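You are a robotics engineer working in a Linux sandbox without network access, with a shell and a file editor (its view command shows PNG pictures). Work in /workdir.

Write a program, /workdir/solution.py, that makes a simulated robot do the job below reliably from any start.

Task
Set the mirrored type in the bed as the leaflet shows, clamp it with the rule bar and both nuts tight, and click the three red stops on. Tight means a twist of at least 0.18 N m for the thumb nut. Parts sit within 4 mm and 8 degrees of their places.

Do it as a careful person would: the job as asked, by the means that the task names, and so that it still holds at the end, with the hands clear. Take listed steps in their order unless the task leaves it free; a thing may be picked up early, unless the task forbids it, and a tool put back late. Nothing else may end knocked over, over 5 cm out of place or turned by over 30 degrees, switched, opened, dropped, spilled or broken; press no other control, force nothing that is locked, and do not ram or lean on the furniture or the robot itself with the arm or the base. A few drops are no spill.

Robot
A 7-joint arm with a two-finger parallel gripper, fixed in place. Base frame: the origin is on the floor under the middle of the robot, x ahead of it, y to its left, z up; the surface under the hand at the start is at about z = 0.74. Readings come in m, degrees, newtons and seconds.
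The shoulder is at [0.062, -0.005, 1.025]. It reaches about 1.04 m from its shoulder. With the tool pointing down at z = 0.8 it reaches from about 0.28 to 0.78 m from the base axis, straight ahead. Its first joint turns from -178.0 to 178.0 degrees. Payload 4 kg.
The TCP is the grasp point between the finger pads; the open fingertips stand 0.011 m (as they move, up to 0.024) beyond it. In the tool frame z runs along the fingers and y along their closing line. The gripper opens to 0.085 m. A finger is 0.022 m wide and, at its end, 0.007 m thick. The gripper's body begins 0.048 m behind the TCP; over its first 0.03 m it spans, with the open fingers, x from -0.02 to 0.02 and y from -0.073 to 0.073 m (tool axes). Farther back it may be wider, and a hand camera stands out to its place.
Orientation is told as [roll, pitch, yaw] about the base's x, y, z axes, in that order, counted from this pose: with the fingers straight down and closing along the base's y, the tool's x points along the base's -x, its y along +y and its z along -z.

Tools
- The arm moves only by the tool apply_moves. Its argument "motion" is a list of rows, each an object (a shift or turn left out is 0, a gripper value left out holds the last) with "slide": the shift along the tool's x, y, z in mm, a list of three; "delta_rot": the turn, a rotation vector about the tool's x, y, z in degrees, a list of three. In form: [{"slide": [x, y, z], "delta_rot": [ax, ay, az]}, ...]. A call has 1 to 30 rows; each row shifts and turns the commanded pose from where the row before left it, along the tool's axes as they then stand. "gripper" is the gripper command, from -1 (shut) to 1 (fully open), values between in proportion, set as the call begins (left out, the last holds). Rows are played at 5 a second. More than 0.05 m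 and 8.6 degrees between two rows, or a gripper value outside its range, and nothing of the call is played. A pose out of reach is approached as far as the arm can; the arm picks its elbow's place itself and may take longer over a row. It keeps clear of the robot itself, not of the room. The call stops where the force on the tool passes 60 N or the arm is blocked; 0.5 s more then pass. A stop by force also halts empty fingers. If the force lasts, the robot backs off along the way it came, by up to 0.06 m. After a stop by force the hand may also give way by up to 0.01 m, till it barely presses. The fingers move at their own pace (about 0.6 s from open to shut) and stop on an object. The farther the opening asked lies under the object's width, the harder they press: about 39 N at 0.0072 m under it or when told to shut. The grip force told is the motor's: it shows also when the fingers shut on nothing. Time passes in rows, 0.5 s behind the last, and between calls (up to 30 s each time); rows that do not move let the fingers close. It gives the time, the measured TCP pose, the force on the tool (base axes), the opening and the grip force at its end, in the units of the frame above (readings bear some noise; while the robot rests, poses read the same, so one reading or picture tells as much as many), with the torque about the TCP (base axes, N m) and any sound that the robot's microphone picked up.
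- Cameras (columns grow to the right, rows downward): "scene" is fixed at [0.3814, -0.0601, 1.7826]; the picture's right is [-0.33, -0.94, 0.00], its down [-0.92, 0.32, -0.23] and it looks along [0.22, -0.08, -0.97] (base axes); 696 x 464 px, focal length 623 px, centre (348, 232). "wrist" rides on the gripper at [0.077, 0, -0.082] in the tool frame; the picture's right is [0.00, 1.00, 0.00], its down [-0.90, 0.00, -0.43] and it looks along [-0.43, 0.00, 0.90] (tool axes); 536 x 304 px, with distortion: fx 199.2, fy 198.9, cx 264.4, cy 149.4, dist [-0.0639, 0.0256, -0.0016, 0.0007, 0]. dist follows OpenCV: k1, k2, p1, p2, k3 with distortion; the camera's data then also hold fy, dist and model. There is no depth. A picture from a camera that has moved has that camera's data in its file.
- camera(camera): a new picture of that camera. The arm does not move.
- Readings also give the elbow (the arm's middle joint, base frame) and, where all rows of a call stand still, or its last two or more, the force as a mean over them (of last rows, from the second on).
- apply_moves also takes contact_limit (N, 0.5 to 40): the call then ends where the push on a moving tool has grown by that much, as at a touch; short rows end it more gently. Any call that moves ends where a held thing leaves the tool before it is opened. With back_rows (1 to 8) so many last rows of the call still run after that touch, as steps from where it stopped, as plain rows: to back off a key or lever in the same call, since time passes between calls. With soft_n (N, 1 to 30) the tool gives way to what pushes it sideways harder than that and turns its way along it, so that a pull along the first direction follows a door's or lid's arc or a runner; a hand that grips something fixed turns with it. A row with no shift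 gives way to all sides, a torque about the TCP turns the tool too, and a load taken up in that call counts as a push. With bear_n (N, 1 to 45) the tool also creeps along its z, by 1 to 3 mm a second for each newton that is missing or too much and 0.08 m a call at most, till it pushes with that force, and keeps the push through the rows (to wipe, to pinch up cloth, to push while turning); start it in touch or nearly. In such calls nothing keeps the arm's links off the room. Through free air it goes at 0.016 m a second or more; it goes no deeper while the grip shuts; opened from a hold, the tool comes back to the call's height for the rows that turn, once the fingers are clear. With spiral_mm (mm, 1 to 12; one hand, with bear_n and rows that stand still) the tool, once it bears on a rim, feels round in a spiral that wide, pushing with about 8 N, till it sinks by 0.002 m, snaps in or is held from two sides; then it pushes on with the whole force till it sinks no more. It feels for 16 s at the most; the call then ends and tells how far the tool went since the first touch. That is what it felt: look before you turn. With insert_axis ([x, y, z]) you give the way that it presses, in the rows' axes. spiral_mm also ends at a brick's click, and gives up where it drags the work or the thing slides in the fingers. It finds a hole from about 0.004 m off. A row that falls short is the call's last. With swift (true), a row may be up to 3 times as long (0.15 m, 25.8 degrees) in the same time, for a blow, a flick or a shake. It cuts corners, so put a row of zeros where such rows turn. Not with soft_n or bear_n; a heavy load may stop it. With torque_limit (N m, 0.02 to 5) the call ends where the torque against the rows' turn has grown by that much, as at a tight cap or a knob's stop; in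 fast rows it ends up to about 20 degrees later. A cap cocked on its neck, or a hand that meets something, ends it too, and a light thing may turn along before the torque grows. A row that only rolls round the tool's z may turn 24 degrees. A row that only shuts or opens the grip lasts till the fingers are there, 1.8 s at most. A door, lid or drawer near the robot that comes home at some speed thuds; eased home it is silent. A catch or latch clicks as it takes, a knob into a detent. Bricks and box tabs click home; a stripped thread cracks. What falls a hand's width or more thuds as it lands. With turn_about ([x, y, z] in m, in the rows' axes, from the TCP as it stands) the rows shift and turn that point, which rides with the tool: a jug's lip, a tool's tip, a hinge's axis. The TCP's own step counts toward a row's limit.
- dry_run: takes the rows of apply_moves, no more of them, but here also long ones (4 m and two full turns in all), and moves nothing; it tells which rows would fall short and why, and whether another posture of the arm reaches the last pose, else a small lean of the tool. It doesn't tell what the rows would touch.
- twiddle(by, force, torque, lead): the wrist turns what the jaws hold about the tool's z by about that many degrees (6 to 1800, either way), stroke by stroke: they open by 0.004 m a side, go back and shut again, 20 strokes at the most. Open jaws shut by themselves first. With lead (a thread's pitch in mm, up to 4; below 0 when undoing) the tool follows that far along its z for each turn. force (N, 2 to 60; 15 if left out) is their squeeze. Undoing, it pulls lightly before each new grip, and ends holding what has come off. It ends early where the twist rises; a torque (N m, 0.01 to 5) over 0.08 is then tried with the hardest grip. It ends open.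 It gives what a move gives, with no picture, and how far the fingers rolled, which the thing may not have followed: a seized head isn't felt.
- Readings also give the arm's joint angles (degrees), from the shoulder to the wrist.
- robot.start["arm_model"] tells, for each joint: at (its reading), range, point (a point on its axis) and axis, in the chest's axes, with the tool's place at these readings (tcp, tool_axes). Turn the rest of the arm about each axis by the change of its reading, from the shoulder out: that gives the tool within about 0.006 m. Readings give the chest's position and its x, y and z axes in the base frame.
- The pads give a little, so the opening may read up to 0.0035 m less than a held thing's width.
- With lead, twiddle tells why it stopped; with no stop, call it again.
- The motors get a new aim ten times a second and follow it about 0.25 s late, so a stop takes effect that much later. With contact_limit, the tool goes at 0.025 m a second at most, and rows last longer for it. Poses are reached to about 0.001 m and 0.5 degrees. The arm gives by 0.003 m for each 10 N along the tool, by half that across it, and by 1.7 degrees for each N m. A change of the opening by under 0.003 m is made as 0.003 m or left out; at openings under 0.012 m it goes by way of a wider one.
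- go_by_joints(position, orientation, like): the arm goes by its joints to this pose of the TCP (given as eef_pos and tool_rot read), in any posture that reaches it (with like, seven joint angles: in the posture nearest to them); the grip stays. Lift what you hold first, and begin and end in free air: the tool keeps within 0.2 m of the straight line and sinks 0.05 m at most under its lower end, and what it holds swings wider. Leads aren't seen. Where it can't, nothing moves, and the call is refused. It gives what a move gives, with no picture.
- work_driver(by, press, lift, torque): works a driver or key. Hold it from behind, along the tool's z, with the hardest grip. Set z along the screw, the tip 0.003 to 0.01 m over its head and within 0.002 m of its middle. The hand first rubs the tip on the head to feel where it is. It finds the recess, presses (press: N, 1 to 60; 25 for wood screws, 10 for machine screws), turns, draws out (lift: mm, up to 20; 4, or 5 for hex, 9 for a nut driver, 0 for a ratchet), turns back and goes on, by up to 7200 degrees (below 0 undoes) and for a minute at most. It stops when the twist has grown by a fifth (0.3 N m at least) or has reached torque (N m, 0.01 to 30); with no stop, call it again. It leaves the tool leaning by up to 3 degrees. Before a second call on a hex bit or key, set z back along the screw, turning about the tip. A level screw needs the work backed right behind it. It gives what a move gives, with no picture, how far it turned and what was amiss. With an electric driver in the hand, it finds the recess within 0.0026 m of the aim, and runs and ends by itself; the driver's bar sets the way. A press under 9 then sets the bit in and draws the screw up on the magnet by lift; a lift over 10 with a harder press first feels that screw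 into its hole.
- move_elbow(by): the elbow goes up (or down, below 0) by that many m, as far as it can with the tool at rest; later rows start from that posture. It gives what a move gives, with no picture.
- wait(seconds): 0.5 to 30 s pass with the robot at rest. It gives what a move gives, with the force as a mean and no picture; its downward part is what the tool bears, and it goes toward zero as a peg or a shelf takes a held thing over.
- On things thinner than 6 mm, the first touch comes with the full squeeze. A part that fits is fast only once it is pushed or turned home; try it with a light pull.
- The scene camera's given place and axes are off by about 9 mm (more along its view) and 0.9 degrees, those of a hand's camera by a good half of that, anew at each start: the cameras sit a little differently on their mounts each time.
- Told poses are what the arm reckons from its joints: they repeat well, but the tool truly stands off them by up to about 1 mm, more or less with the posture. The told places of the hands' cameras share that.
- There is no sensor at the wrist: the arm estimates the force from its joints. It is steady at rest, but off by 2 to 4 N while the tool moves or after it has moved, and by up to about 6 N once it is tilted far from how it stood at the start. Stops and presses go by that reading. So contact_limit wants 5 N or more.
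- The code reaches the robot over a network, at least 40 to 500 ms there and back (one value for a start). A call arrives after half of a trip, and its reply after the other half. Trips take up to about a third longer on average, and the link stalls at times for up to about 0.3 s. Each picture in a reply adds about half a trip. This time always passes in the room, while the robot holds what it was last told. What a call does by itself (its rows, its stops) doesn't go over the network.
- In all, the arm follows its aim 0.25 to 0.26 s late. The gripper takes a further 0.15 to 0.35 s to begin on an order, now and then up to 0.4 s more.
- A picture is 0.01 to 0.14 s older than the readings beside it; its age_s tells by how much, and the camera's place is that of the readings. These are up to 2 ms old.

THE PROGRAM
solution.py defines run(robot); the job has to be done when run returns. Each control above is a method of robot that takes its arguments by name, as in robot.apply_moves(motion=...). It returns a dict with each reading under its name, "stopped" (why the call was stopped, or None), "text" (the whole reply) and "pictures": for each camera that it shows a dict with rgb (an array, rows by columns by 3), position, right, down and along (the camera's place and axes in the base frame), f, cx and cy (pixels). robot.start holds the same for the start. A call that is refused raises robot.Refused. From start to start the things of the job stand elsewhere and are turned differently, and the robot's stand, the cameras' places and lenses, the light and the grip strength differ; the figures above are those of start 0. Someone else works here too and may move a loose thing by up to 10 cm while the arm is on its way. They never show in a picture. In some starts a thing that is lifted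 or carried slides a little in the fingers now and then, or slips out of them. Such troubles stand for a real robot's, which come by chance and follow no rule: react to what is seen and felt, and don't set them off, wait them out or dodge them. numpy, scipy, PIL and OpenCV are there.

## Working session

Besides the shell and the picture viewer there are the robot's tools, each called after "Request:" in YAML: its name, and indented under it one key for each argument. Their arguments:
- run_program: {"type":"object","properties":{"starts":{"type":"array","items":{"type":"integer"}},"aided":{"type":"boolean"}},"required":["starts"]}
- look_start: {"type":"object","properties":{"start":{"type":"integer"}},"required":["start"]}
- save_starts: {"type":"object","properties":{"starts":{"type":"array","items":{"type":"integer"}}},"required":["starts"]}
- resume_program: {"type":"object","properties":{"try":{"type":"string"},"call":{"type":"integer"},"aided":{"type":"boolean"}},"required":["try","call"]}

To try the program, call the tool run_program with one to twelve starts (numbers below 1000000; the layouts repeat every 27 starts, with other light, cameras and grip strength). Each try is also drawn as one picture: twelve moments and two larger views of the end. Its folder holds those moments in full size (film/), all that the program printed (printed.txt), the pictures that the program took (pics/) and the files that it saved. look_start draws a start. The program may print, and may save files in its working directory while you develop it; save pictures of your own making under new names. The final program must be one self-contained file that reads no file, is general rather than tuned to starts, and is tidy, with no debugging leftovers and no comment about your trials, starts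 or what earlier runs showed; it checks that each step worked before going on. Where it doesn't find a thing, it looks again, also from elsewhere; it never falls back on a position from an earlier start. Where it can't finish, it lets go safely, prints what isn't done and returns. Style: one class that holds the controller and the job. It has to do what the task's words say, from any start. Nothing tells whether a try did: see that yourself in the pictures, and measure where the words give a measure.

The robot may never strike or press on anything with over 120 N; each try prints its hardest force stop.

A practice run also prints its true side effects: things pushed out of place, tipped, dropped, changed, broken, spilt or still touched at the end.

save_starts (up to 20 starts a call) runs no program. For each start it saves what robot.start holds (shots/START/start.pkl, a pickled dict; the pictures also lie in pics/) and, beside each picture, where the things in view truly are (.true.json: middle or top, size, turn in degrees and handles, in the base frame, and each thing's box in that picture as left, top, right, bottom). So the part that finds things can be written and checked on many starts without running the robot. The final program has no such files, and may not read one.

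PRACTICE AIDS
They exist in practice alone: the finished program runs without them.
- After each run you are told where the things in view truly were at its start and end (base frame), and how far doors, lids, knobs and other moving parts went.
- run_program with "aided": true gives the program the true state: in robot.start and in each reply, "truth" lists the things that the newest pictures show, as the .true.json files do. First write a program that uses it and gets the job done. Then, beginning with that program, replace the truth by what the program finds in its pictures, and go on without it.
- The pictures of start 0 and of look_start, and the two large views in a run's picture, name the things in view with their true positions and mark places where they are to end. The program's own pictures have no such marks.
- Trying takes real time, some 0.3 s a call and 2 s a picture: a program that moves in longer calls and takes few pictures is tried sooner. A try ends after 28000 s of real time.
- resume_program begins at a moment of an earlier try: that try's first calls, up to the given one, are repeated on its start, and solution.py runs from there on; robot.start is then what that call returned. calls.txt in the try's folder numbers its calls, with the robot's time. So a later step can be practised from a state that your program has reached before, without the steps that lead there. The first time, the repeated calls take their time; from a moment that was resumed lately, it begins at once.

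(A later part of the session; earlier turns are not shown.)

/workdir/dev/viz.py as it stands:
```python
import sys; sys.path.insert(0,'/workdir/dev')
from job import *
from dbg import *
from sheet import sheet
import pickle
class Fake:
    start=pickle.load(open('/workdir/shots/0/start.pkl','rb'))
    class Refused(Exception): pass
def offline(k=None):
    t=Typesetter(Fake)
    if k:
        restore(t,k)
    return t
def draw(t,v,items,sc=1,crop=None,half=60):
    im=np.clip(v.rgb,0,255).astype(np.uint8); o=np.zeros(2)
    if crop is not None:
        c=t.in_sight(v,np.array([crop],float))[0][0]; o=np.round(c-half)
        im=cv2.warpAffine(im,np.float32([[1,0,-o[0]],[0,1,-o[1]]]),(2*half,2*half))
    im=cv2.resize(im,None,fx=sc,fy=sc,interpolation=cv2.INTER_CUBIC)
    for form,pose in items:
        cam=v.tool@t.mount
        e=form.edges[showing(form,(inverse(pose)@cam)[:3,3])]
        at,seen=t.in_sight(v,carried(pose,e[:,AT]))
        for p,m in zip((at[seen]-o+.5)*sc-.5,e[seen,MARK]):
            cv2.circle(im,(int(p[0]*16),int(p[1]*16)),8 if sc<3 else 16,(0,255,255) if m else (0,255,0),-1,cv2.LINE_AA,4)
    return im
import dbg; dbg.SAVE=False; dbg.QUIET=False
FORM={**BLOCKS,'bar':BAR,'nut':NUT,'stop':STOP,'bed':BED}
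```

```bash
cd /workdir/dev; cat src/c_arm.py; cat harness.py res.py; cat /workdir/solution.py
```

```text
class Typesetter:
    """The controller and the job. A step that can't be done raises RuntimeError."""

    def __init__(self, robot):
        self.robot = robot
        model = robot.start["arm_model"]
        joints = 1000 * np.array(model["point"])
        self.shoulder = 1000 * np.array(robot.start["chest position"]) + (*joints[0, :2], joints[1, 2])
        self.links = np.linalg.norm(np.diff([*joints[1::2], 1000 * np.array(model["tcp"])], axis=0), axis=1)
        self.limits = np.array(model["range"])
        self.mount = MOUNT
        self.table = 740.0
        self.bed, self.board, self.leaflet = (Record(form=form, pose=None) for form in (BED, BOARD, LEAFLET))
        self.walls = Record(form=WALLS, pose=shift(590, 230, self.table))  # Taken as near, till the board is found.
        forms = [*BLOCKS.items(), ("rule bar", BAR), ("first nut", NUT), ("second nut", NUT),
                 ("first stop", STOP), ("second stop", STOP), ("third stop", STOP)]
        self.parts = [Record(name=name, form=form, pose=None, last_seen=None, way_known=False, seat=None, fast=False)
                      for name, form in forms]
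        self.blocks, (self.bar,), self.nuts, self.stops = (
            [part for part in self.parts if part.form.kind == kind] for kind in ("block", "bar", "nut", "stop"))
        self.held = self.grip = self.held_width = None
        self.untouched = True
        self.bed_share = 0.45
        self.failed_poses = []
        self.note(robot.start)

    # ---------------------------------------------------------------------------------------- arm

    def note(self, reply):
        """Keeps a reply's readings; tells whether the call ran to its end."""
        self.reply = reply
        self.tool = frame(Rotation.from_euler("xyz", reply["tool_rot"], degrees=True).as_matrix(),
                          1000 * np.array(reply["eef_pos"])) @ DOWN
        self.joints = np.array(reply["joint angles"])
        self.opening = 1000 * reply["grip_width"]
        self.force = np.array(reply["ft_force"])
        DBG(arm=(reply['time_s'], self.joints, self.tool, reply['elbow'], self.force, reply['stopped']))
        return not reply["stopped"]

    def postures(self, tools):
        """The easiest joint angles for each tool pose, and their strain: infinite if there are none."""
        upper, fore, hand = self.links
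        swivel = np.radians([0, 15, -15, 30, -30, 45, -45, 60, -60])[:, None, None]
        line = tools[:, :3, 3] - hand * tools[:, :3, 2] - self.shoulder
        span = np.linalg.norm(line, axis=1, keepdims=True)
        line, spare, span = line / span, upper + fore - span[:, 0], np.minimum(span, upper + fore - 1)
        side = np.cross(line, Z) / np.hypot(line[:, :1], line[:, 1:2])
        ahead = (span ** 2 + upper ** 2 - fore ** 2) / (2 * span)
        elbow = ahead * line + np.sqrt(np.maximum(upper ** 2 - ahead ** 2, 0)) * (
            np.cos(swivel) * np.cross(side, line) + np.sin(swivel) * side)
        q1, q2 = bearing(elbow), lean(elbow / upper)
        arm = (turn(Z, q1) @ turn(Y, q2))[..., :3, :3]
        forearm = ((span * line - elbow)[..., None, :] @ arm)[..., 0, :] / fore
        q3, q4 = -bearing(forearm), lean(forearm)
        arm = arm @ (turn(Z, -q3) @ turn(Y, q4))[..., :3, :3]
        wrist = np.swapaxes(arm, -1, -2) @ (tools @ turn(Z, 180))[:, :3, :3]
        q5, q6, q7 = -bearing(wrist[..., 2]), lean(wrist[..., 2]), -bearing(wrist[..., 2, :] * (-1, 1, 0))
        joints = wrapped(np.concatenate([np.stack([q1, q2, q3, q4, q5 + flip, q6 * way, q7 + flip], -1)
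                                         for flip, way in ((0, 1), (180, -1))]))
        room = np.minimum(joints - self.limits[:, 0], self.limits[:, 1] - joints)[..., [0, 1, 2, 4, 5, 6]].min(-1)
        strain = ((np.tile(swivel[..., 0], (2, 1)) / 0.8) ** 2 + (joints[..., 4] / 130) ** 2 + np.exp(-room / 12)
                  + 2 * np.exp(-np.maximum(joints[..., 5], 0) / 12) + 2 * np.exp(-np.maximum(spare, 0) / 12))
        strain[(room < 5) | (spare < 8) | (joints[..., 3] > self.limits[3, 1] - 5)] = np.inf
        strain[self.elbow_room(joints) < 10] = np.inf
        best = strain.argmin(0), np.arange(len(tools))
        return joints[best], strain[best]

    def tool_at(self, joints):
        pose = frame(place=self.shoulder)
        for k, (link, way) in enumerate(zip(self.links, (1, -1, -1))):
            pose = pose @ turn(Z, way * joints[..., 2 * k]) @ turn(Y, joints[..., 2 * k + 1]) @ shift(z=link)
        return pose @ turn(Z, 180 - joints[..., 6])

    def elbow_room(self, joints):
        """How much nearer the elbow may come to the wall at the right."""
        elbow = self.shoulder[1] + self.links[0] * np.sin(np.radians(joints[..., :2])).prod(-1)
        return elbow - 40 - carried(self.walls.pose, WALLS.boxes[0])[1, 1]

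    def rows(self, poses, pace):
        """Rows that lead from the tool's pose through the given ones, at most so many mm each."""
        rows, here = [], self.tool
        for pose in poses:
            step = step_of(inverse(here) @ pose)
            count = int(max(np.linalg.norm(step[:3]) / pace, np.linalg.norm(step[3:]) / min(8, pace))) + 1
            for k in range(count):
                row = step_of(inverse(pose_of(step * k / count)) @ pose_of(step * (k + 1) / count))
                rows.append({"slide": row[:3].tolist(), "delta_rot": row[3:].tolist()})
            here = pose
        return rows

    def play(self, rows, **options):
        return all(self.note(self.robot.apply_moves(motion=rows[k:k + 30], **options)) for k in range(0, len(rows), 30))

    def move(self, pose, pace=15, **options):
        return self.play(self.rows([pose], pace) + [{}], **options)

    def nudge(self, vector, pace=2, **options):
        """Shifts the commanded pose, which under load is not the measured one."""
        return self.move(frame(place=vector) @ self.tool, pace, **options)

    def trim(self, pose, near):
        """Takes up most of what the joints' friction has left of a move through free air."""
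        for _ in range(2):
            miss = step_of(inverse(self.tool) @ pose)
            if max(np.linalg.norm(miss[:3]), np.linalg.norm(miss[3:])) > near:
                self.move(between(self.tool, pose, 0.7))

    def set_opening(self, opening):
        self.play([{}], gripper=float(np.clip(2 * opening / FULL_OPENING - 1, -1, 1)))

    # ---------------------------------------------------------------------------------- clearance

    def things(self, but=()):
        return [thing for thing in (self.bed, self.board, self.leaflet, self.walls, *self.parts)
                if thing.pose is not None and thing is not self.held and not any(thing is other for other in but)]

    def clearance(self, poses, boxes, things):
        """The gaps that boxes, at each of the poses, leave to the table and to the given things."""
        gap = carried(poses, corners(boxes))[..., 2].reshape(len(poses), len(boxes), 8).min(2) - self.table
        moving, half = solids(poses, boxes)
        extent = (abs(moving[..., :3, :3]) * half[:, None]).sum(-1)
        for thing in things:
            points = carried(thing.pose, thing.form.corners)
            near = ((moving[..., :3, 3] + extent > points.min(0) - 25)
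                    & (moving[..., :3, 3] - extent < points.max(0) + 25)).all(-1)
            if near.any():
                first = moving[near], np.broadcast_to(half, extent.shape)[near]
                gap[near] = np.minimum(gap[near], gaps(first, solids(thing.pose, thing.form.boxes)))
        return gap

    def raised(self, tool, spare=0.0):
        """The pose, or one straight above it, where the hand and its load pass over all that lies about."""
        points = corners(hand_boxes(self.opening))
        if self.held:
            points = np.vstack([points, carried(self.grip, self.held.form.corners)])
        return shift(z=max(self.table + 56 + spare - carried(tool, points)[:, 2].min(), 0)) @ tool

    def passes(self, poses):
        """Whether a way keeps off the leaflet and the walls, or at least comes no nearer than it begins."""
        things = [thing for thing in (self.leaflet, self.walls) if thing.pose is not None]
        poses = np.array([between(a, b, share) for a, b in zip(poses, poses[1:]) for share in (0, 0.33, 0.67, 1)])
        gap = self.clearance(poses, hand_boxes(self.opening), things).min(1)
        if self.held:
            gap = np.minimum(gap, self.clearance(poses @ self.grip, self.held.form.boxes, things).min(1))
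        return gap.min() > min(2, gap[0] - 2)

    def route(self, goal, posture):
        """Poses that lead over everything to the goal, turning the way that the wrist allows."""
        start, end = self.raised(self.tool), self.raised(goal)
        span = max(abs(posture - self.joints).max() / 20, np.linalg.norm(end[:3, 3] - start[:3, 3]) / 80)
        shares = np.linspace(0, 1, int(span) + 3)[1:-1, None]
        turns = self.tool_at(self.joints + shares * (posture - self.joints))
        if np.linalg.norm(step_of(inverse(start) @ end)[3:]) < 100 and abs(posture - self.joints)[6] < 150:
            turns = np.array([between(start, end, share) for share in shares[:, 0]])
        for detour, way in itertools.product((0, 30, 60, 100, 150), ((-1, 0, 0.5), (0, 1, 0.3))):
            places = start[:3, 3] + shares * (end - start)[:3, 3]
            places += detour * np.minimum(5 * shares * (1 - shares), 1) * way
            poses = [start, *map(self.raised, frame(turns[:, :3, :3], places)), end, goal]
            if self.passes(poses):
                return poses
        return None

    def elbow_passes(self, poses, far):
        """Whether the elbow keeps off the wall as the arm follows a way with the least motion of its joints."""
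        joints, bent = self.joints, abs(self.joints[5])
        for (start, end), share in itertools.product(zip([self.tool, *poses], poses), np.linspace(0.2, 1, 5)):
            here, *tools = self.tool_at(joints + 0.1 * np.eye(8, 7, -1))
            *steps, step = (step_of(inverse(here) @ tool) for tool in (*tools, between(start, end, share)))
            joints = joints + 0.1 * np.linalg.pinv(np.transpose(steps)) @ step
            # Where the wrist comes straight on a far way, the elbow may swing right out to either side.
            straight = far and joints[5] * np.sign(self.joints[5]) < min(8, bent - 5)
            if self.elbow_room(np.array([-90, 90]) if straight else joints) < min(self.elbow_room(self.joints) - 5, 0):
                DBG('elbow', self.joints.round(), joints.round())
                return False
        return True

    def reaches(self, poses):
        steps = [step_of(inverse(a) @ b) for a, b in zip([self.tool, *poses], poses)]
        try:
            reply = self.robot.dry_run(motion=[{"slide": s[:3].tolist(), "delta_rot": s[3:].tolist()} for s in steps])
        except self.robot.Refused:
            return False
        return "would fall short" not in reply

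    def go_by_joints(self, goal):
        """Changes the arm's posture, well above the work, on the way to a pose over the goal."""
        for spare, back in ((60, 0), (100, 40), (150, 100), (220, 160)):
            start, end = (self.raised(shift(-back * (pose[0, 3] > 550), back * (pose[1, 3] < 0)) @ pose, spare)
                          for pose in (self.tool, goal))
            (posture,), (strain,) = self.postures(end[None])
            joints = np.linspace(self.joints, posture, 12)
            swing, room = self.tool_at(joints), self.elbow_room(joints)
            swing = frame(place=np.linspace(start - swing[0], 0, 12)[:, :3, 3]) @ swing
            if strain < np.inf and room.min() > min(room[0] - 5, 0) and self.passes(swing) and all(
                    self.raised(pose, 20)[2, 3] == pose[2, 3] for pose in swing):
                self.play(self.rows([self.raised(self.tool), start], 25))
                angles = Rotation.from_matrix((end @ DOWN)[:3, :3]).as_euler("xyz", degrees=True)
                try:
                    return self.note(self.robot.go_by_joints(position=(end[:3, 3] / 1000).tolist(),
                                                             orientation=angles.tolist(), like=posture.tolist()))
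                except self.robot.Refused:
                    DBG('joints refused', self.joints.round(), posture.round())
                    continue
        return False

    def travel(self, goal, then=()):
        """Goes through free air to the goal, in a posture from which the further poses are in reach."""
        (posture,), (strain,) = self.postures(goal[None])
        if strain == np.inf:
            return False
        for by_joints in (False, True):
            if by_joints and not self.go_by_joints(goal):
                return False
            poses = self.route(goal, posture)
            if poses and self.elbow_passes(poses, not by_joints) and self.reaches([*poses, *then]):
                eased = between(goal, poses[-3], min(8 / (np.linalg.norm((goal - poses[-3])[:3, 3]) + 1e-6), 0.3))
                poses = [*poses[:-2], eased, goal] if np.allclose(poses[-2], goal) else poses
                if not self.play(self.rows(poses, 22 if self.held else 40) + [{}]):
                    return False
                if abs(self.joints[2]) > 25 and abs(posture[2]) < 5:
                    self.note(self.robot.move_elbow(by=0.3))
                self.trim(goal, 2)
                return np.linalg.norm((goal - self.tool)[:3, 3]) < 4
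        return False

import sys; sys.path.insert(0,'/workdir/dev')
from job import *
from dbg import *
import pickle
class Proxy:
    def __init__(s,robot,start):
        s._r=robot; s.start=dict(pickle.load(open(f'/workdir/shots/{start}/start.pkl','rb'))); s.start.update({k:v for k,v in robot.start.items() if k!='chest position'})
    def __getattr__(s,n): return getattr(s._r,n)
def resume(robot,start,path):
    t=Typesetter(Proxy(robot,start)); restore(t,pickle.load(open(path,'rb'))); return t
def keep(t,name): pickle.dump(state(t),open('/workdir/dev/'+name,'wb')); print('kept',name,t.reply['time_s'])
def where(t,tag=''):
    P=inverse(t.bed.pose)@t.tool@t.grip
    print(tag,step_of(P),'F',t.bed.pose[:3,:3].T@t.force,'T',t.reply['wrist_torque'],'w%.1f'%t.opening,(t.reply['stopped'] or '')[:60],t.reply['time_s'],flush=True)
def tail(t): print('   >>',' / '.join(l for l in t.reply['text'].split('\n') if l.split(':')[0] not in ('time_s','eef_pos','tool_rot','ft_force','wrist_torque','grip_width','grip_force','joint angles','elbow','chest position','chest axes',"joints allow a turn about the tool's z of")))
def take(t,p,seat):
    for _ in range(3):
        pl=t.plan(p,t.bed.pose@seat@p.form.spins,np.zeros(len(p.form.spins)),True)
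        if t.pick(p,pl): return pl
        if p.pose is None:
            v=t.look_at(p.last_seen,260,90)+t.look_at(p.last_seen,260,200)+t.look_at(p.last_seen,260,270); t.take_stock(v,p.last_seen,(130,130))
# usage: res.py run 'DONE name' -> writes solution.py to resume there, prints the call number
import sys,pickle
from viz import *
run,tag=sys.argv[1],sys.argv[2]
L=load('/workdir/runs/'+run)
a,k=[(a,k) for a,k in L if 'state' in k and ' '.join(map(str,a)).startswith(tag)][-1]
pickle.dump(k['state'],open('/workdir/dev/resume.pkl','wb'))
T=[x for x in a if isinstance(x,float)][-1]
calls=[l.split() for l in open(f'/workdir/runs/{run}/calls.txt')]
print([c for c in calls if abs(float(c[1])-T)<0.06])
open('/workdir/solution.py','w').write(f"import sys; sys.path.insert(0,'/workdir/dev')\nfrom harness import *\ndef run(robot):\n    t=resume(robot,0,'/workdir/dev/resume.pkl'); t.untouched=False; t.survey=lambda:None; t.work()\n")
import sys; sys.path.insert(0,'/workdir/dev')
from harness import *
import dbg; dbg.QUIET=False
def run(robot):
    t=resume(robot,0,'/workdir/dev/resume.pkl'); t.untouched=False
    print(t.joints,t.tool.round(2),t.reply['elbow'],t.board.pose[:3,3])
    orig=robot.go_by_joints
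    def g(**k):
        try: r=orig(**k); print('J ok',r['joint angles'],r['stopped']); return r
        except robot.Refused as e: print('J refused',k,e); raise
    t.robot.go_by_joints=g
    s=t.stops[1]; s.way_known=True
    for _ in range(2):
        plan=t.plan_regrasp(s); print(plan.tool.round(2), t.postures(plan.tool[None]))
        print(t.travel(plan.tool@shift(z=-HOVER),[plan.tool]),t.joints)
```

```bash
cd /workdir/dev; cat src/a_shapes.py
```

```text
"""Sets mirrored type in its bed, clamps it with the rule bar and two nuts, and clicks three stops on.

Things are found by fitting their edges to pictures of the hand camera, which is first calibrated
on the bed. Lengths are in mm, angles in degrees, and poses are 4 x 4 matrices in the base frame.
"""
import itertools
import re
from types import SimpleNamespace as Record

import cv2
import numpy as np
from numpy.lib.stride_tricks import sliding_window_view
from scipy.ndimage import gaussian_filter1d
from scipy.optimize import linprog
from scipy.spatial.transform import Rotation

X, Y, Z = np.eye(3)


# ------------------------------------------------------------------------------------------ poses

def frame(rotation=np.eye(3), place=(0, 0, 0)):
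    rotation, place = np.asarray(rotation, float), np.asarray(place, float)
    pose = np.zeros(np.broadcast_shapes(rotation.shape[:-2], place.shape[:-1]) + (4, 4))
    pose[..., :3, :3], pose[..., :3, 3], pose[..., 3, 3] = rotation, place, 1
    return pose


def shift(x=0.0, y=0.0, z=0.0):
    return frame(place=np.stack(np.broadcast_arrays(x, y, z), -1))


def turn(axis, angle):
    vector = np.radians(np.asarray(angle, float))[..., None] * axis
    return frame(Rotation.from_rotvec(vector.reshape(-1, 3)).as_matrix().reshape(vector.shape + (3,)))


def inverse(pose):
    back = np.swapaxes(pose[..., :3, :3], -1, -2)
    return frame(back, -(back @ pose[..., :3, 3:])[..., 0])


def carried(pose, points):
    return points @ np.swapaxes(pose[..., :3, :3], -1, -2) + pose[..., None, :3, 3]


def step_of(pose):
    """The pose as a shift and a rotation vector."""
    return np.r_[pose[:3, 3], Rotation.from_matrix(pose[:3, :3]).as_rotvec(degrees=True)]


def pose_of(step):
    return frame(Rotation.from_rotvec(step[3:], degrees=True).as_matrix(), step[:3])


def between(start, end, share):
    """Goes the given share of the way along a straight line, turning evenly."""
    return start @ pose_of(step_of(inverse(start) @ end) * share)


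def lean(direction):
    return np.degrees(np.arccos(np.clip(direction[..., 2], -1, 1)))


def bearing(direction):
    return np.degrees(np.arctan2(direction[..., 1], direction[..., 0]))


def wrapped(angle):
    return (angle + 180) % 360 - 180


def grid(*axes):
    return [values.ravel() for values in np.meshgrid(*axes, indexing="ij")]


DOWN = turn(Y, 180)


# ----------------------------------------------------------------------------------------- shapes
# A shape has edges, to be seen, and boxes, to be kept clear of. An edge is a table row: a point,
# its direction, the normals of its two faces, the rule that says when it shows, whether it is
# brighter (1) or darker (-1) outside, and whether it is a mark that tells the thing or its way round.

AT, ALONG, FACE, WALL, RULE, SIGN, MARK = slice(0, 3), slice(3, 6), slice(6, 9), slice(9, 12), 12, 13, 14
EITHER, BOTH, OUTLINE, BRINK = range(4)


def arc(a, b, first, last, count, x=0.0):
    angle = np.radians(np.linspace(first, last, count))
    return np.c_[x + a * np.cos(angle), b * np.sin(angle)]


def circle(radius, count=36):
    return arc(radius, radius, 0, 360, count + 1)[:-1]


def oblong(length, width, corner=0.0):
    middles = np.array([[1, 1], [-1, 1], [-1, -1], [1, -1]]) * [length / 2 - corner, width / 2 - corner]
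    return np.vstack([middle + arc(corner, corner, 90 * k, 90 * k + 90, 7 if corner else 1)
                      for k, middle in enumerate(middles)])


def mirrored(half):
    return np.vstack([half, np.array(half)[::-1] * [-1, 1]])


def rim(outline, z, rule, spacing, sign=0, face=1, wall=1, mark=0):
    """Edges round a level outline that runs anticlockwise."""
    outline = np.asarray(outline, float)
    sides = np.roll(outline, -1, 0) - outline
    lengths = np.linalg.norm(sides, axis=1)
    ends = np.cumsum(lengths)
    count = max(round(ends[-1] / spacing), 6)
    way = (np.arange(count) + 0.5) * ends[-1] / count
    side = np.searchsorted(ends, way)
    along = sides[side] / lengths[side, None]
    edges = np.zeros((count, 15))
    edges[:, AT] = np.c_[outline[side] + along * (way - ends[side] + lengths[side])[:, None], np.full(count, z)]
    edges[:, ALONG], edges[:, FACE] = np.c_[along, np.zeros(count)], face * Z
    edges[:, WALL] = wall * np.cross(edges[:, ALONG], Z)
    edges[:, RULE:] = rule, sign, mark
    return edges


def seams(outline, low, high, rule, count, mark=0):
    """Upright edges at the corners of an outline."""
    sides = np.c_[np.roll(outline, -1, 0) - outline, np.zeros(len(outline))]
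    walls = np.cross(sides / np.linalg.norm(sides, axis=1)[:, None], Z)
    heights = low + (high - low) * (np.arange(count) + 0.5) / count
    return np.array([[*corner, z, *Z, *walls[k - 1], *walls[k], rule, 0, mark]
                     for k, corner in enumerate(outline) for z in heights])


def post(radius, height, spacing, mark=0):
    """Edges of a round post that stands on something."""
    return np.vstack([rim(circle(radius), height, EITHER, spacing, mark=mark),
                      rim(circle(radius), 0, BOTH, spacing, mark=mark),
                      seams(circle(radius), 0, height, OUTLINE, round(height / spacing), mark)])


def placed(edges, x, y):
    return edges + np.r_[x, y, np.zeros(13)]


def box(length, width, low, high, x=0.0, y=0.0):
    return [[x - length / 2, y - width / 2, low], [x + length / 2, y + width / 2, high]]


def corners(boxes):
    picks = np.array(list(itertools.product((0, 1), repeat=3)))
    return boxes[:, picks, np.arange(3)].reshape(-1, 3)


def shape(kind, edges, boxes, spins=(0,), **more):
    """Spins are the turns about its own z after which the shape looks the same."""
    boxes = np.array(boxes, float)
    points = corners(boxes)
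    return Record(kind=kind, edges=np.vstack(edges), boxes=boxes, corners=points, spins=turn(Z, spins),
                  middle=(points.min(0) + points.max(0)) / 2, **more)


def pinch(width, length, low, high, axes=frame()):
    """Two opposite faces that the jaws can take: so far apart along y, so long and between these heights."""
    return Record(width=width, half=np.array([length, 0, high - low]) / 2, pose=axes @ shift(z=(low + high) / 2))


def slanted_pinch(lower, upper, slant):
    """Two long edges, given by their y and z, that the jaws can take at a slant."""
    (_, near, height), (_, far, _) = carried(turn(X, -slant), np.array([(0, *lower), (0, *upper)]))
    return pinch(far - near, 20, height - 1.5, height + 1.5, turn(X, slant) @ shift(y=(near + far) / 2))


def block_shape(width, strokes, two_way):
    foot, body = oblong(width, 42), oblong(width, 32)
    ledge, groove = rim(foot, 6, EITHER, 3), rim(body, 6, BOTH, 3)
    edges = [rim(body, 21, EITHER, 3), seams(body, 6, 21, EITHER, 5), seams(foot, 0, 6, EITHER, 2),
             rim(foot, 0, EITHER, 3, face=-1), ledge[abs(ledge[:, 1]) > 16], groove[abs(groove[:, 3]) > 0.5]]
    for stroke in strokes:
        edges += [rim(stroke, 23, BRINK, 2, sign=1, mark=1), rim(stroke, 21, BOTH, 2, sign=1, mark=1)]
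    return shape("block", edges, [box(width, 42, 0, 6), box(width, 32, 6, 21)], (0, 180) if two_way else (0,),
                 width=width,
                 pinches=[pinch(32, width, 6, 21), pinch(42, width, 0, 6), pinch(width, 32, 0, 21, turn(Z, 90))],
                 rests=[frame(), turn(Y, 90), turn(Y, -90), turn(X, 108.4), turn(X, -108.4), turn(Y, 180)])


# Each block's width, its face as seen from above, and whether it looks the same after a half turn.
HALF_N = np.array([(-11, -13.3), (-6.2, -13.3), (6.8, 6.5), (6.8, -13.3), (11, -13.3)])
BLOCKS = {
    "N": block_shape(25.8, [np.vstack([HALF_N, -HALF_N])], True),
    "I": block_shape(12.8, [mirrored([(4.6, -13.3), (4.6, -10.9), (2.2, -10.9), (2.2, 10.9), (4.6, 10.9),
                                      (4.6, 13.3)])], True),
    "G": block_shape(24.0, [np.vstack([arc(10.1, 13.4, -180, 151, 23), arc(5.7, 8.9, 133, -155, 16),
                                       [(-0.3, -3.4), (-0.3, 0.9), (-10.1, 0.9)]])], False),
    "H": block_shape(25.0, [mirrored([(6.2, -2.2), (6.2, -13.3), (10.6, -13.3), (10.6, 13.3), (6.2, 13.3),
                                      (6.2, 2.2)])], True),
    "T": block_shape(21.8, [mirrored([(2.3, -13.4), (2.3, 8.9), (9.2, 8.9), (9.2, 13.4)])], False),
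    "star": block_shape(15.9, [np.roll(circle(1, 10), 1, 1)[::-1] * ([[2.7], [6.3]] * 5)], False),
    "O": block_shape(27.0, [arc(11.7, 13.4, 0, 345, 24), arc(7.2, 8.9, 345, 0, 24)], True),
    "W": block_shape(34.0, [np.vstack([[(0, 2.2)], mirrored([(4.2, -13.3), (8.2, -13.3), (15, 13.3), (10.9, 13.3),
                                                             (6.1, -6), (1, 13.3)])])], False),
    "L": block_shape(19.0, [[(-7.7, -13.4), (7.7, -13.4), (7.7, 13.4), (3.2, 13.4), (3.2, -9), (-7.7, -9)]], False),
    "moon": block_shape(13.9, [np.vstack([arc(10.4, 10.8, -90, 90, 13, -5), arc(4.8, 7.7, 90, -90, 9, -5)])], False),
}

# The forme as the leaflet shows it, in the bed's frame: each row is set from the +x end of its pocket.
ROWS = {36: ("N", "I", "G", "H", "T"), -36: ("star", "O", "W", "L", "moon")}
POCKET, POCKET_DEPTH = (112.0, 42.8), 4.0
STUDS, STUD_HEIGHT = ((92, 0), (-92, 0)), 18.0
PINS, PIN_HEIGHT = ((-78, 55), (-36, -72), (36, -72)), 8.5
BED_THICKNESS, BOARD_THICKNESS, BAR_SEAT, BAR_THICKNESS, NUT_HEIGHT, STOP_HEIGHT = 12.0, 9.0, 2.0, 5.0, 10.6, 20.5
THREAD, PITCH = 5.6, 1.0
SNUG, TIGHT, FIRM = 0.2, 0.23, 0.36

BED_RIM = shape("bed", [rim(oblong(230, 170, 8), 0, EITHER, 6, sign=-1)], [box(230, 170, -BED_THICKNESS, 0)])
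BED = shape(
    "bed",
    [BED_RIM.edges]
    + [rim(oblong(*POCKET) + (0, y), z, BOTH, 5, sign=sign, wall=-1)
       for y in ROWS for z, sign in ((0, 1), (-POCKET_DEPTH, -1))]
    + [placed(post(3, STUD_HEIGHT - 1, 3), *stud) for stud in STUDS]
    + [placed(post(2.9, PIN_HEIGHT, 2, mark=1), *pin) for pin in PINS],
    [box(230, 170, -BED_THICKNESS, 0)] + [box(6, 6, 0, STUD_HEIGHT, *stud) for stud in STUDS]
    + [box(6, 6, 0, PIN_HEIGHT, *pin) for pin in PINS])
BOARD = shape(
    "board", [rim(oblong(270, 640), 0, EITHER, 10, sign=1)],
    [box(270, 640, -BOARD_THICKNESS, 0)] + [box(46, 9, 0, 8, 108, y) for y in (-50, 50)])
# The board lies in the middle of the table, and walls stand at the table's right and far edges.
WALLS = shape("walls", [np.empty((0, 15))], [box(4000, 1000, -800, 2000, y=-1115), box(1000, 4000, -800, 2000, 920)])
LEAFLET = shape("leaflet", [rim(oblong(297, 420) + (148.5, 0), 0, EITHER, 10, sign=-1)], [box(303, 426, -8, 3, 148.5)])
LEAFLET_FOOT = shape("leaflet", [LEAFLET.edges[LEAFLET.edges[:, 0] < 60]], [box(60, 420, -8, 0, 30)])
LEAFLET_LEAN = 60
BAR = shape(
    "bar",
    [rim(oblong(214, 38, 8), BAR_THICKNESS, EITHER, 4), rim(oblong(214, 38, 8), 0, BOTH, 8),
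     rim(oblong(100, 5), 17, EITHER, 4, mark=1), rim(oblong(100, 5), BAR_THICKNESS, BOTH, 8),
     seams(oblong(100, 5), BAR_THICKNESS, 17, EITHER, 3)]
    + [placed(rim(circle(3.3), BAR_THICKNESS, BRINK, 1.5, wall=0, mark=1), *stud) for stud in STUDS],
    [box(214, 38, 0, BAR_THICKNESS), box(100, 5, BAR_THICKNESS, 17)], (0, 180),
    pinches=[pinch(5, 20, BAR_THICKNESS, 17), pinch(38, 20, 0, BAR_THICKNESS)]
    + [slanted_pinch((-19, 0), (2.5, 17), slant) for slant in (22, 28, 34)],
    rests=[frame(), turn(X, 20), turn(X, -20)])
NUT = shape(
    "nut",
    [rim(circle(12.5), NUT_HEIGHT, EITHER, 2), rim(circle(12.5), 0, EITHER, 2, face=-1),
     seams(circle(12.5), 0, NUT_HEIGHT, OUTLINE, 5), rim(circle(3), NUT_HEIGHT, BRINK, 1.5, sign=1, wall=0, mark=1)],
    [box(25, 25, 0, NUT_HEIGHT)], range(0, 180, 15), pinches=[pinch(25, 12, 0, NUT_HEIGHT)],
    rests=[frame(), turn(Y, 90), turn(Y, -90)])
STOP = shape(
    "stop",
    [rim(circle(6.7), STOP_HEIGHT, EITHER, 1.5), rim(circle(6.7), 0, EITHER, 1.5, face=-1),
     seams(circle(6.7), 0, STOP_HEIGHT, OUTLINE, 12)],
    [box(13.8, 13.8, 0, STOP_HEIGHT)], range(0, 180, 15),
    pinches=[pinch(13.8, 8, 0, STOP_HEIGHT), pinch(STOP_HEIGHT, 8, -4, 4, shift(z=STOP_HEIGHT / 2) @ turn(X, 90))],
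    rests=[frame(), turn(Y, 90), turn(Y, -90)])


def middle_of(form, pose):
    return carried(pose, form.middle[None])[..., 0, :]


def over(thing, points):
    return (abs(carried(inverse(thing.pose), points)[..., :2]) < thing.form.boxes[0, 1, :2] + 0.5).all(-1)


def laid(form, turns, x, y, level):
    """The turned shape with its middle over a spot and its lowest point on a level."""
    poses = turns @ shift(*-form.middle)
    return shift(x, y, level - carried(poses, form.corners)[..., 2].min(-1)) @ poses


# ------------------------------------------------------------------------------------------- hand

FULL_OPENING, HOVER = 85.0, 45.0
MOUNT = frame(Rotation.from_matrix([[0, -0.9026, -0.4305], [1, 0, 0], [0, -0.4305, 0.9026]]).as_matrix(),
              (76.7, 0, -82.1))


def fingertip(opening):
    """How far the fingertips stand beyond the TCP; they swing on links."""
    return np.sqrt(57.5 ** 2 - (opening / 2 - 5.7) ** 2) - 33.3


def hand_boxes(opening):
    """Boxes in the tool frame: the two pads first, then the rest of the fingers, the hand and the wrist."""
    tip, half = fingertip(opening), opening / 2
    finger = [(22, 0, 7, tip - 38, tip), (16, 7, 12, tip - 38, tip - 6), (39, 0, 31, tip - 64, tip - 36)]
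    boxes = [box(width, outer - inner, low, high, y=side * (half + (inner + outer) / 2))
             for width, inner, outer, low, high in finger for side in (1, -1)]
    return np.array(boxes + [box(42, 2 * max(half + 31, 66), -100, -52), box(76, 80, -145, -68),
                             box(24, 44, -140, -85, -50), box(94, 94, -350, -140), box(50, 96, -185, -135, 60),
                             box(40, 32, -125, -64, 78), box(30, 20, -130, -85, 50)])


def solids(pose, boxes):
    """Boxes as the poses of their middles and their half sizes."""
    return pose[..., None, :, :] @ frame(place=boxes.mean(1)), (boxes[:, 1] - boxes[:, 0]) / 2


def gaps(first, second):
    """The least gap between each of the first solids and all of the second, by separating axes."""
    (a, a_half), (b, b_half) = first, second
    relative = inverse(a)[..., None, :, :] @ b
    axes, offset = relative[..., :3, :3], relative[..., :3, 3]
    size, a_half = abs(axes), a_half[:, None]
    gap = np.maximum((abs(offset) - a_half - (size * b_half[:, None]).sum(-1)).max(-1),
                     (abs((axes * offset[..., None]).sum(-2)) - b_half - (size * a_half[..., None]).sum(-2)).max(-1))
    for i, j in itertools.product(range(3), repeat=2):
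        i1, i2, j1, j2 = (i + 1) % 3, (i + 2) % 3, (j + 1) % 3, (j + 2) % 3
        across = (abs(offset[..., i2] * axes[..., i1, j] - offset[..., i1] * axes[..., i2, j])
                  - a_half[..., i1] * size[..., i2, j] - a_half[..., i2] * size[..., i1, j]
                  - b_half[:, j1] * size[..., i, j2] - b_half[:, j2] * size[..., i, j1])
        sine = np.sqrt(np.maximum(1 - size[..., i, j] ** 2, 0))
        gap = np.where(sine > 0.05, np.maximum(gap, across / np.maximum(sine, 0.05)), gap)
    return gap.min(-1)


def grasps(form, straight):
    """Ways to hold a shape, all or those from straight above: tool poses in its frame, widths and costs."""
    ways = []
    if straight:
        pitch, flip, aside, depth = grid([0], (0, 180), np.arange(-9, 10), (2, 3, 4, 5))
    else:
        pitch, flip, aside, depth = grid(np.arange(0, 360, 15), (0, 180), (-8, -4, 0, 4, 8), (-2, 1, 2.5, 4, 7, 10))
    for faces in form.pinches[:1 if straight else None]:
        tools = turn(Y, pitch) @ DOWN @ turn(Z, flip) @ shift(aside, 0, depth - fingertip(faces.width))
        spots = np.transpose(grid(np.linspace(-1, 1, 9), [0], np.linspace(-1, 1, 9))) * faces.half
        spots = carried(inverse(tools), spots)
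        cover = ((abs(spots[..., 0]) < 11) & (spots[..., 2] < fingertip(faces.width))).mean(1)
        clear = gaps(solids(faces.pose @ tools, hand_boxes(faces.width + 4)), solids(frame(), form.boxes)).min(1) > 1.5
        cost = 3 * (1 - cover) + 0.04 * abs(aside) - 0.02 * depth + 6 / min(faces.half[::2]) ** 2
        good = clear & (cover > 0.3)
        ways.append(Record(poses=faces.pose @ tools[good], width=faces.width, costs=cost[good]))
    return ways
```

```bash
cd /workdir/runs/025_start191; sed -n 465,575p calls.txt | awk '{printf "%s | ", $0} END {print ""}' | cut -c1-4000; cat printed.txt; ls pics | tail -40 | tr '\n' ' '; cat ../../dev/tile.py
```

```text
465 687.3 s apply_moves | 466 687.4 s camera | 467 687.7 s dry_run | 468 691.3 s apply_moves | 469 692.8 s move_elbow | 470 692.9 s camera | 471 695.9 s apply_moves | 472 696.1 s dry_run | 473 702.9 s apply_moves | 474 704.1 s apply_moves | 475 704.3 s camera | 476 705.6 s apply_moves | 477 707.6 s apply_moves | 478 709.0 s apply_moves | 479 710.5 s apply_moves | 480 711.7 s apply_moves | 481 711.9 s dry_run | 482 718.5 s apply_moves | 483 720.0 s apply_moves | 484 720.1 s camera | 485 721.5 s apply_moves | 486 722.9 s apply_moves | 487 724.5 s apply_moves | 488 725.9 s apply_moves | 489 727.1 s apply_moves | 490 728.5 s apply_moves | 491 728.7 s dry_run | 492 735.4 s apply_moves | 493 736.4 s apply_moves | 494 737.5 s move_elbow | 495 737.6 s camera | 496 739.0 s apply_moves | 497 740.8 s apply_moves | 498 742.3 s apply_moves | 499 743.7 s apply_moves | 500 744.5 s apply_moves | 501 744.6 s dry_run | 502 746.8 s apply_moves | 503 748.1 s move_elbow | 504 748.2 s camera | 505 748.5 s dry_run | 506 752.5 s apply_moves | 507 752.6 s camera | 508 752.9 s dry_run | 509 756.9 s apply_moves | 510 758.6 s move_elbow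 | 511 758.8 s camera | 512 763.6 s apply_moves | 513 763.8 s dry_run | 514 766.0 s apply_moves | 515 766.1 s camera | 516 767.5 s apply_moves | 517 769.3 s apply_moves | 518 770.9 s apply_moves | 519 772.3 s apply_moves | 520 773.5 s apply_moves | 521 773.7 s dry_run | 522 778.0 s apply_moves | 523 778.1 s camera | 524 779.5 s apply_moves | 525 780.5 s apply_moves | 526 782.6 s apply_moves | 527 783.6 s apply_moves | 528 784.9 s apply_moves | 529 802.1 s apply_moves | 530 803.4 s apply_moves | 531 805.2 s apply_moves | 532 805.3 s dry_run | 533 807.0 s apply_moves | 534 807.1 s camera | 535 808.5 s apply_moves | 536 809.5 s apply_moves | 537 810.5 s apply_moves | 538 812.7 s apply_moves | 539 813.7 s apply_moves | 540 815.0 s apply_moves | 541 832.3 s apply_moves | 542 833.5 s apply_moves | 543 835.1 s apply_moves | 544 835.3 s dry_run | 545 836.9 s apply_moves | 546 837.0 s camera | 547 838.5 s apply_moves | 548 839.5 s apply_moves | 549 841.7 s apply_moves | 550 842.7 s apply_moves | 551 844.0 s apply_moves | 552 855.8 s apply_moves | 553 857.0 s apply_moves | 554 858.6 s apply_moves | 555 858.8 s dry_run | 556 862.4 s apply_moves | 557 862.6 s camera | 558 864.0 s apply_moves | 559 865.6 s apply_moves | 560 866.8 s apply_moves | 561 868.2 s apply_moves | 562 869.5 s apply_moves | 563 870.9 s apply_moves | 564 871.0 s dry_run | 565 872.6 s apply_moves | 566 872.8 s camera | 567 874.1 s apply_moves | 568 875.9 s apply_moves | 569 877.1 s apply_moves | 570 878.4 s apply_moves | 571 879.6 s apply_moves | 572 879.8 s dry_run | 573 883.4 s apply_moves | 574 883.5 s camera | 575 884.9 s apply_moves | 
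Stopped: the rule bar would not go into its place.
Not done: rule bar not in place, first nut not in place, second nut not in place, first stop not in place, second stop not in place, third stop not in place, first nut not fast, second nut not fast, first stop not fast, second stop not fast, third stop not fast
614_wrist.json 614_wrist.png 622_wrist.json 622_wrist.png 635_wrist.json 635_wrist.png 646_wrist.json 646_wrist.png 659_wrist.json 659_wrist.png 668_wrist.json 668_wrist.png 676_wrist.json 676_wrist.png 691_wrist.json 691_wrist.png 703_wrist.json 703_wrist.png 715_wrist.json 715_wrist.png 724_wrist.json 724_wrist.png 732_wrist.json 732_wrist.png 745_wrist.json 745_wrist.png 757_wrist.json 757_wrist.png 773_wrist.json 773_wrist.png 782_wrist.json 782_wrist.png 790_wrist.json 790_wrist.png 801_wrist.json 801_wrist.png 812_wrist.json 812_wrist.png 823_wrist.json 823_wrist.png import sys,cv2,numpy as np
out=sys.argv[1]; cols=int(sys.argv[2]); sc=float(sys.argv[3]); fs=sys.argv[4:]
ims=[]
for f in fs:
    im=cv2.imread(f); im=cv2.resize(im,None,fx=sc,fy=sc,interpolation=cv2.INTER_CUBIC if sc>1 else cv2.INTER_AREA)
    cv2.putText(im,f.split('/')[-1][:-4],(3,14),0,0.5,(0,0,255),1); ims.append(im)
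H=max(i.shape[0] for i in ims);W=max(i.shape[1] for i in ims)
rows=-(-len(ims)//cols)
M=np.zeros((H*rows,W*cols,3),np.uint8)
for k,i in enumerate(ims): M[k//cols*H:k//cols*H+i.shape[0],k%cols*W:k%cols*W+i.shape[1]]=i
cv2.imwrite(out,M)
```

```bash
cd /workdir/runs/025_start191; ls pics | grep png | tr '\n' ' '; cd /workdir/dev; python tile.py a.png 2 1.5 ../runs/025_start191/pics/{515,523,534,546}_wrist.png
```

```text
000_scene.png 000_wrist.png 006_wrist.png 010_wrist.png 014_wrist.png 017_wrist.png 021_wrist.png 024_wrist.png 028_wrist.png 032_wrist.png 040_wrist.png 043_wrist.png 047_wrist.png 050_wrist.png 054_wrist.png 057_wrist.png 060_wrist.png 064_wrist.png 067_wrist.png 070_wrist.png 075_wrist.png 078_wrist.png 082_wrist.png 085_wrist.png 088_wrist.png 092_wrist.png 095_wrist.png 098_wrist.png 102_wrist.png 107_wrist.png 117_wrist.png 130_wrist.png 135_wrist.png 139_wrist.png 143_wrist.png 147_wrist.png 152_wrist.png 162_wrist.png 177_wrist.png 182_wrist.png 192_wrist.png 204_wrist.png 214_wrist.png 224_wrist.png 229_wrist.png 239_wrist.png 251_wrist.png 259_wrist.png 270_wrist.png 277_wrist.png 287_wrist.png 300_wrist.png 304_wrist.png 314_wrist.png 327_wrist.png 331_wrist.png 341_wrist.png 351_wrist.png 360_wrist.png 372_wrist.png 377_wrist.png 387_wrist.png 396_wrist.png 408_wrist.png 411_wrist.png 415_wrist.png 419_wrist.png 428_wrist.png 438_wrist.png 442_wrist.png 451_wrist.png 460_wrist.png 468_wrist.png 479_wrist.png 483_wrist.png 492_wrist.png 504_wrist.png 507_wrist.png 510_wrist.png 514_wrist.png 519_wrist.png 529_wrist.png 540_wrist.png 550_wrist.png 553_wrist.png 557_wrist.png 561_wrist.png 569_wrist.png 581_wrist.png 593_wrist.png 605_wrist.png 614_wrist.png 622_wrist.png 635_wrist.png 646_wrist.png 659_wrist.png 668_wrist.png 676_wrist.png 691_wrist.png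 703_wrist.png 715_wrist.png 724_wrist.png 732_wrist.png 745_wrist.png 757_wrist.png 773_wrist.png 782_wrist.png 790_wrist.png 801_wrist.png 812_wrist.png 823_wrist.png [ WARN:0@0.034] global loadsave.cpp:275 findDecoder imread_('../runs/025_start191/pics/515_wrist.png'): can't open/read file: check file path/integrity
Traceback (most recent call last):
  File "/workdir/dev/tile.py", line 5, in <module>
    im=cv2.imread(f); im=cv2.resize(im,None,fx=sc,fy=sc,interpolation=cv2.INTER_CUBIC if sc>1 else cv2.INTER_AREA)
                         ~~~~~~~~~~^^^^^^^^^^^^^^^^^^^^^^^^^^^^^^^^^^^^^^^^^^^^^^^^^^^^^^^^^^^^^^^^^^^^^^^^^^^^^^^
cv2.error: OpenCV(4.12.0) /io/opencv/modules/imgproc/src/resize.cpp:4208: error: (-215:Assertion failed) !ssize.empty() in function 'resize'
```

```bash
cd /workdir/dev; cat ../runs/025_start191/pics/569_wrist.json | head -c 600; python tile.py a.png 2 1.5 ../runs/025_start191/pics/{561,569,581,593}_wrist.png
```

```text
{"position": [0.6042, 0.2009, 0.9047], "right": [0.9999, -0.0094, 0.0085], "down": [-0.0121, -0.9026, 0.4303], "along": [0.0037, -0.4304, -0.9027], "f": 199.2, "cx": 264.4, "cy": 149.4, "fy": 198.9, "dist": [-0.0639, 0.0256, -0.0016, 0.0007, 0], "model": "radial", "age_s": 0.027}
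```

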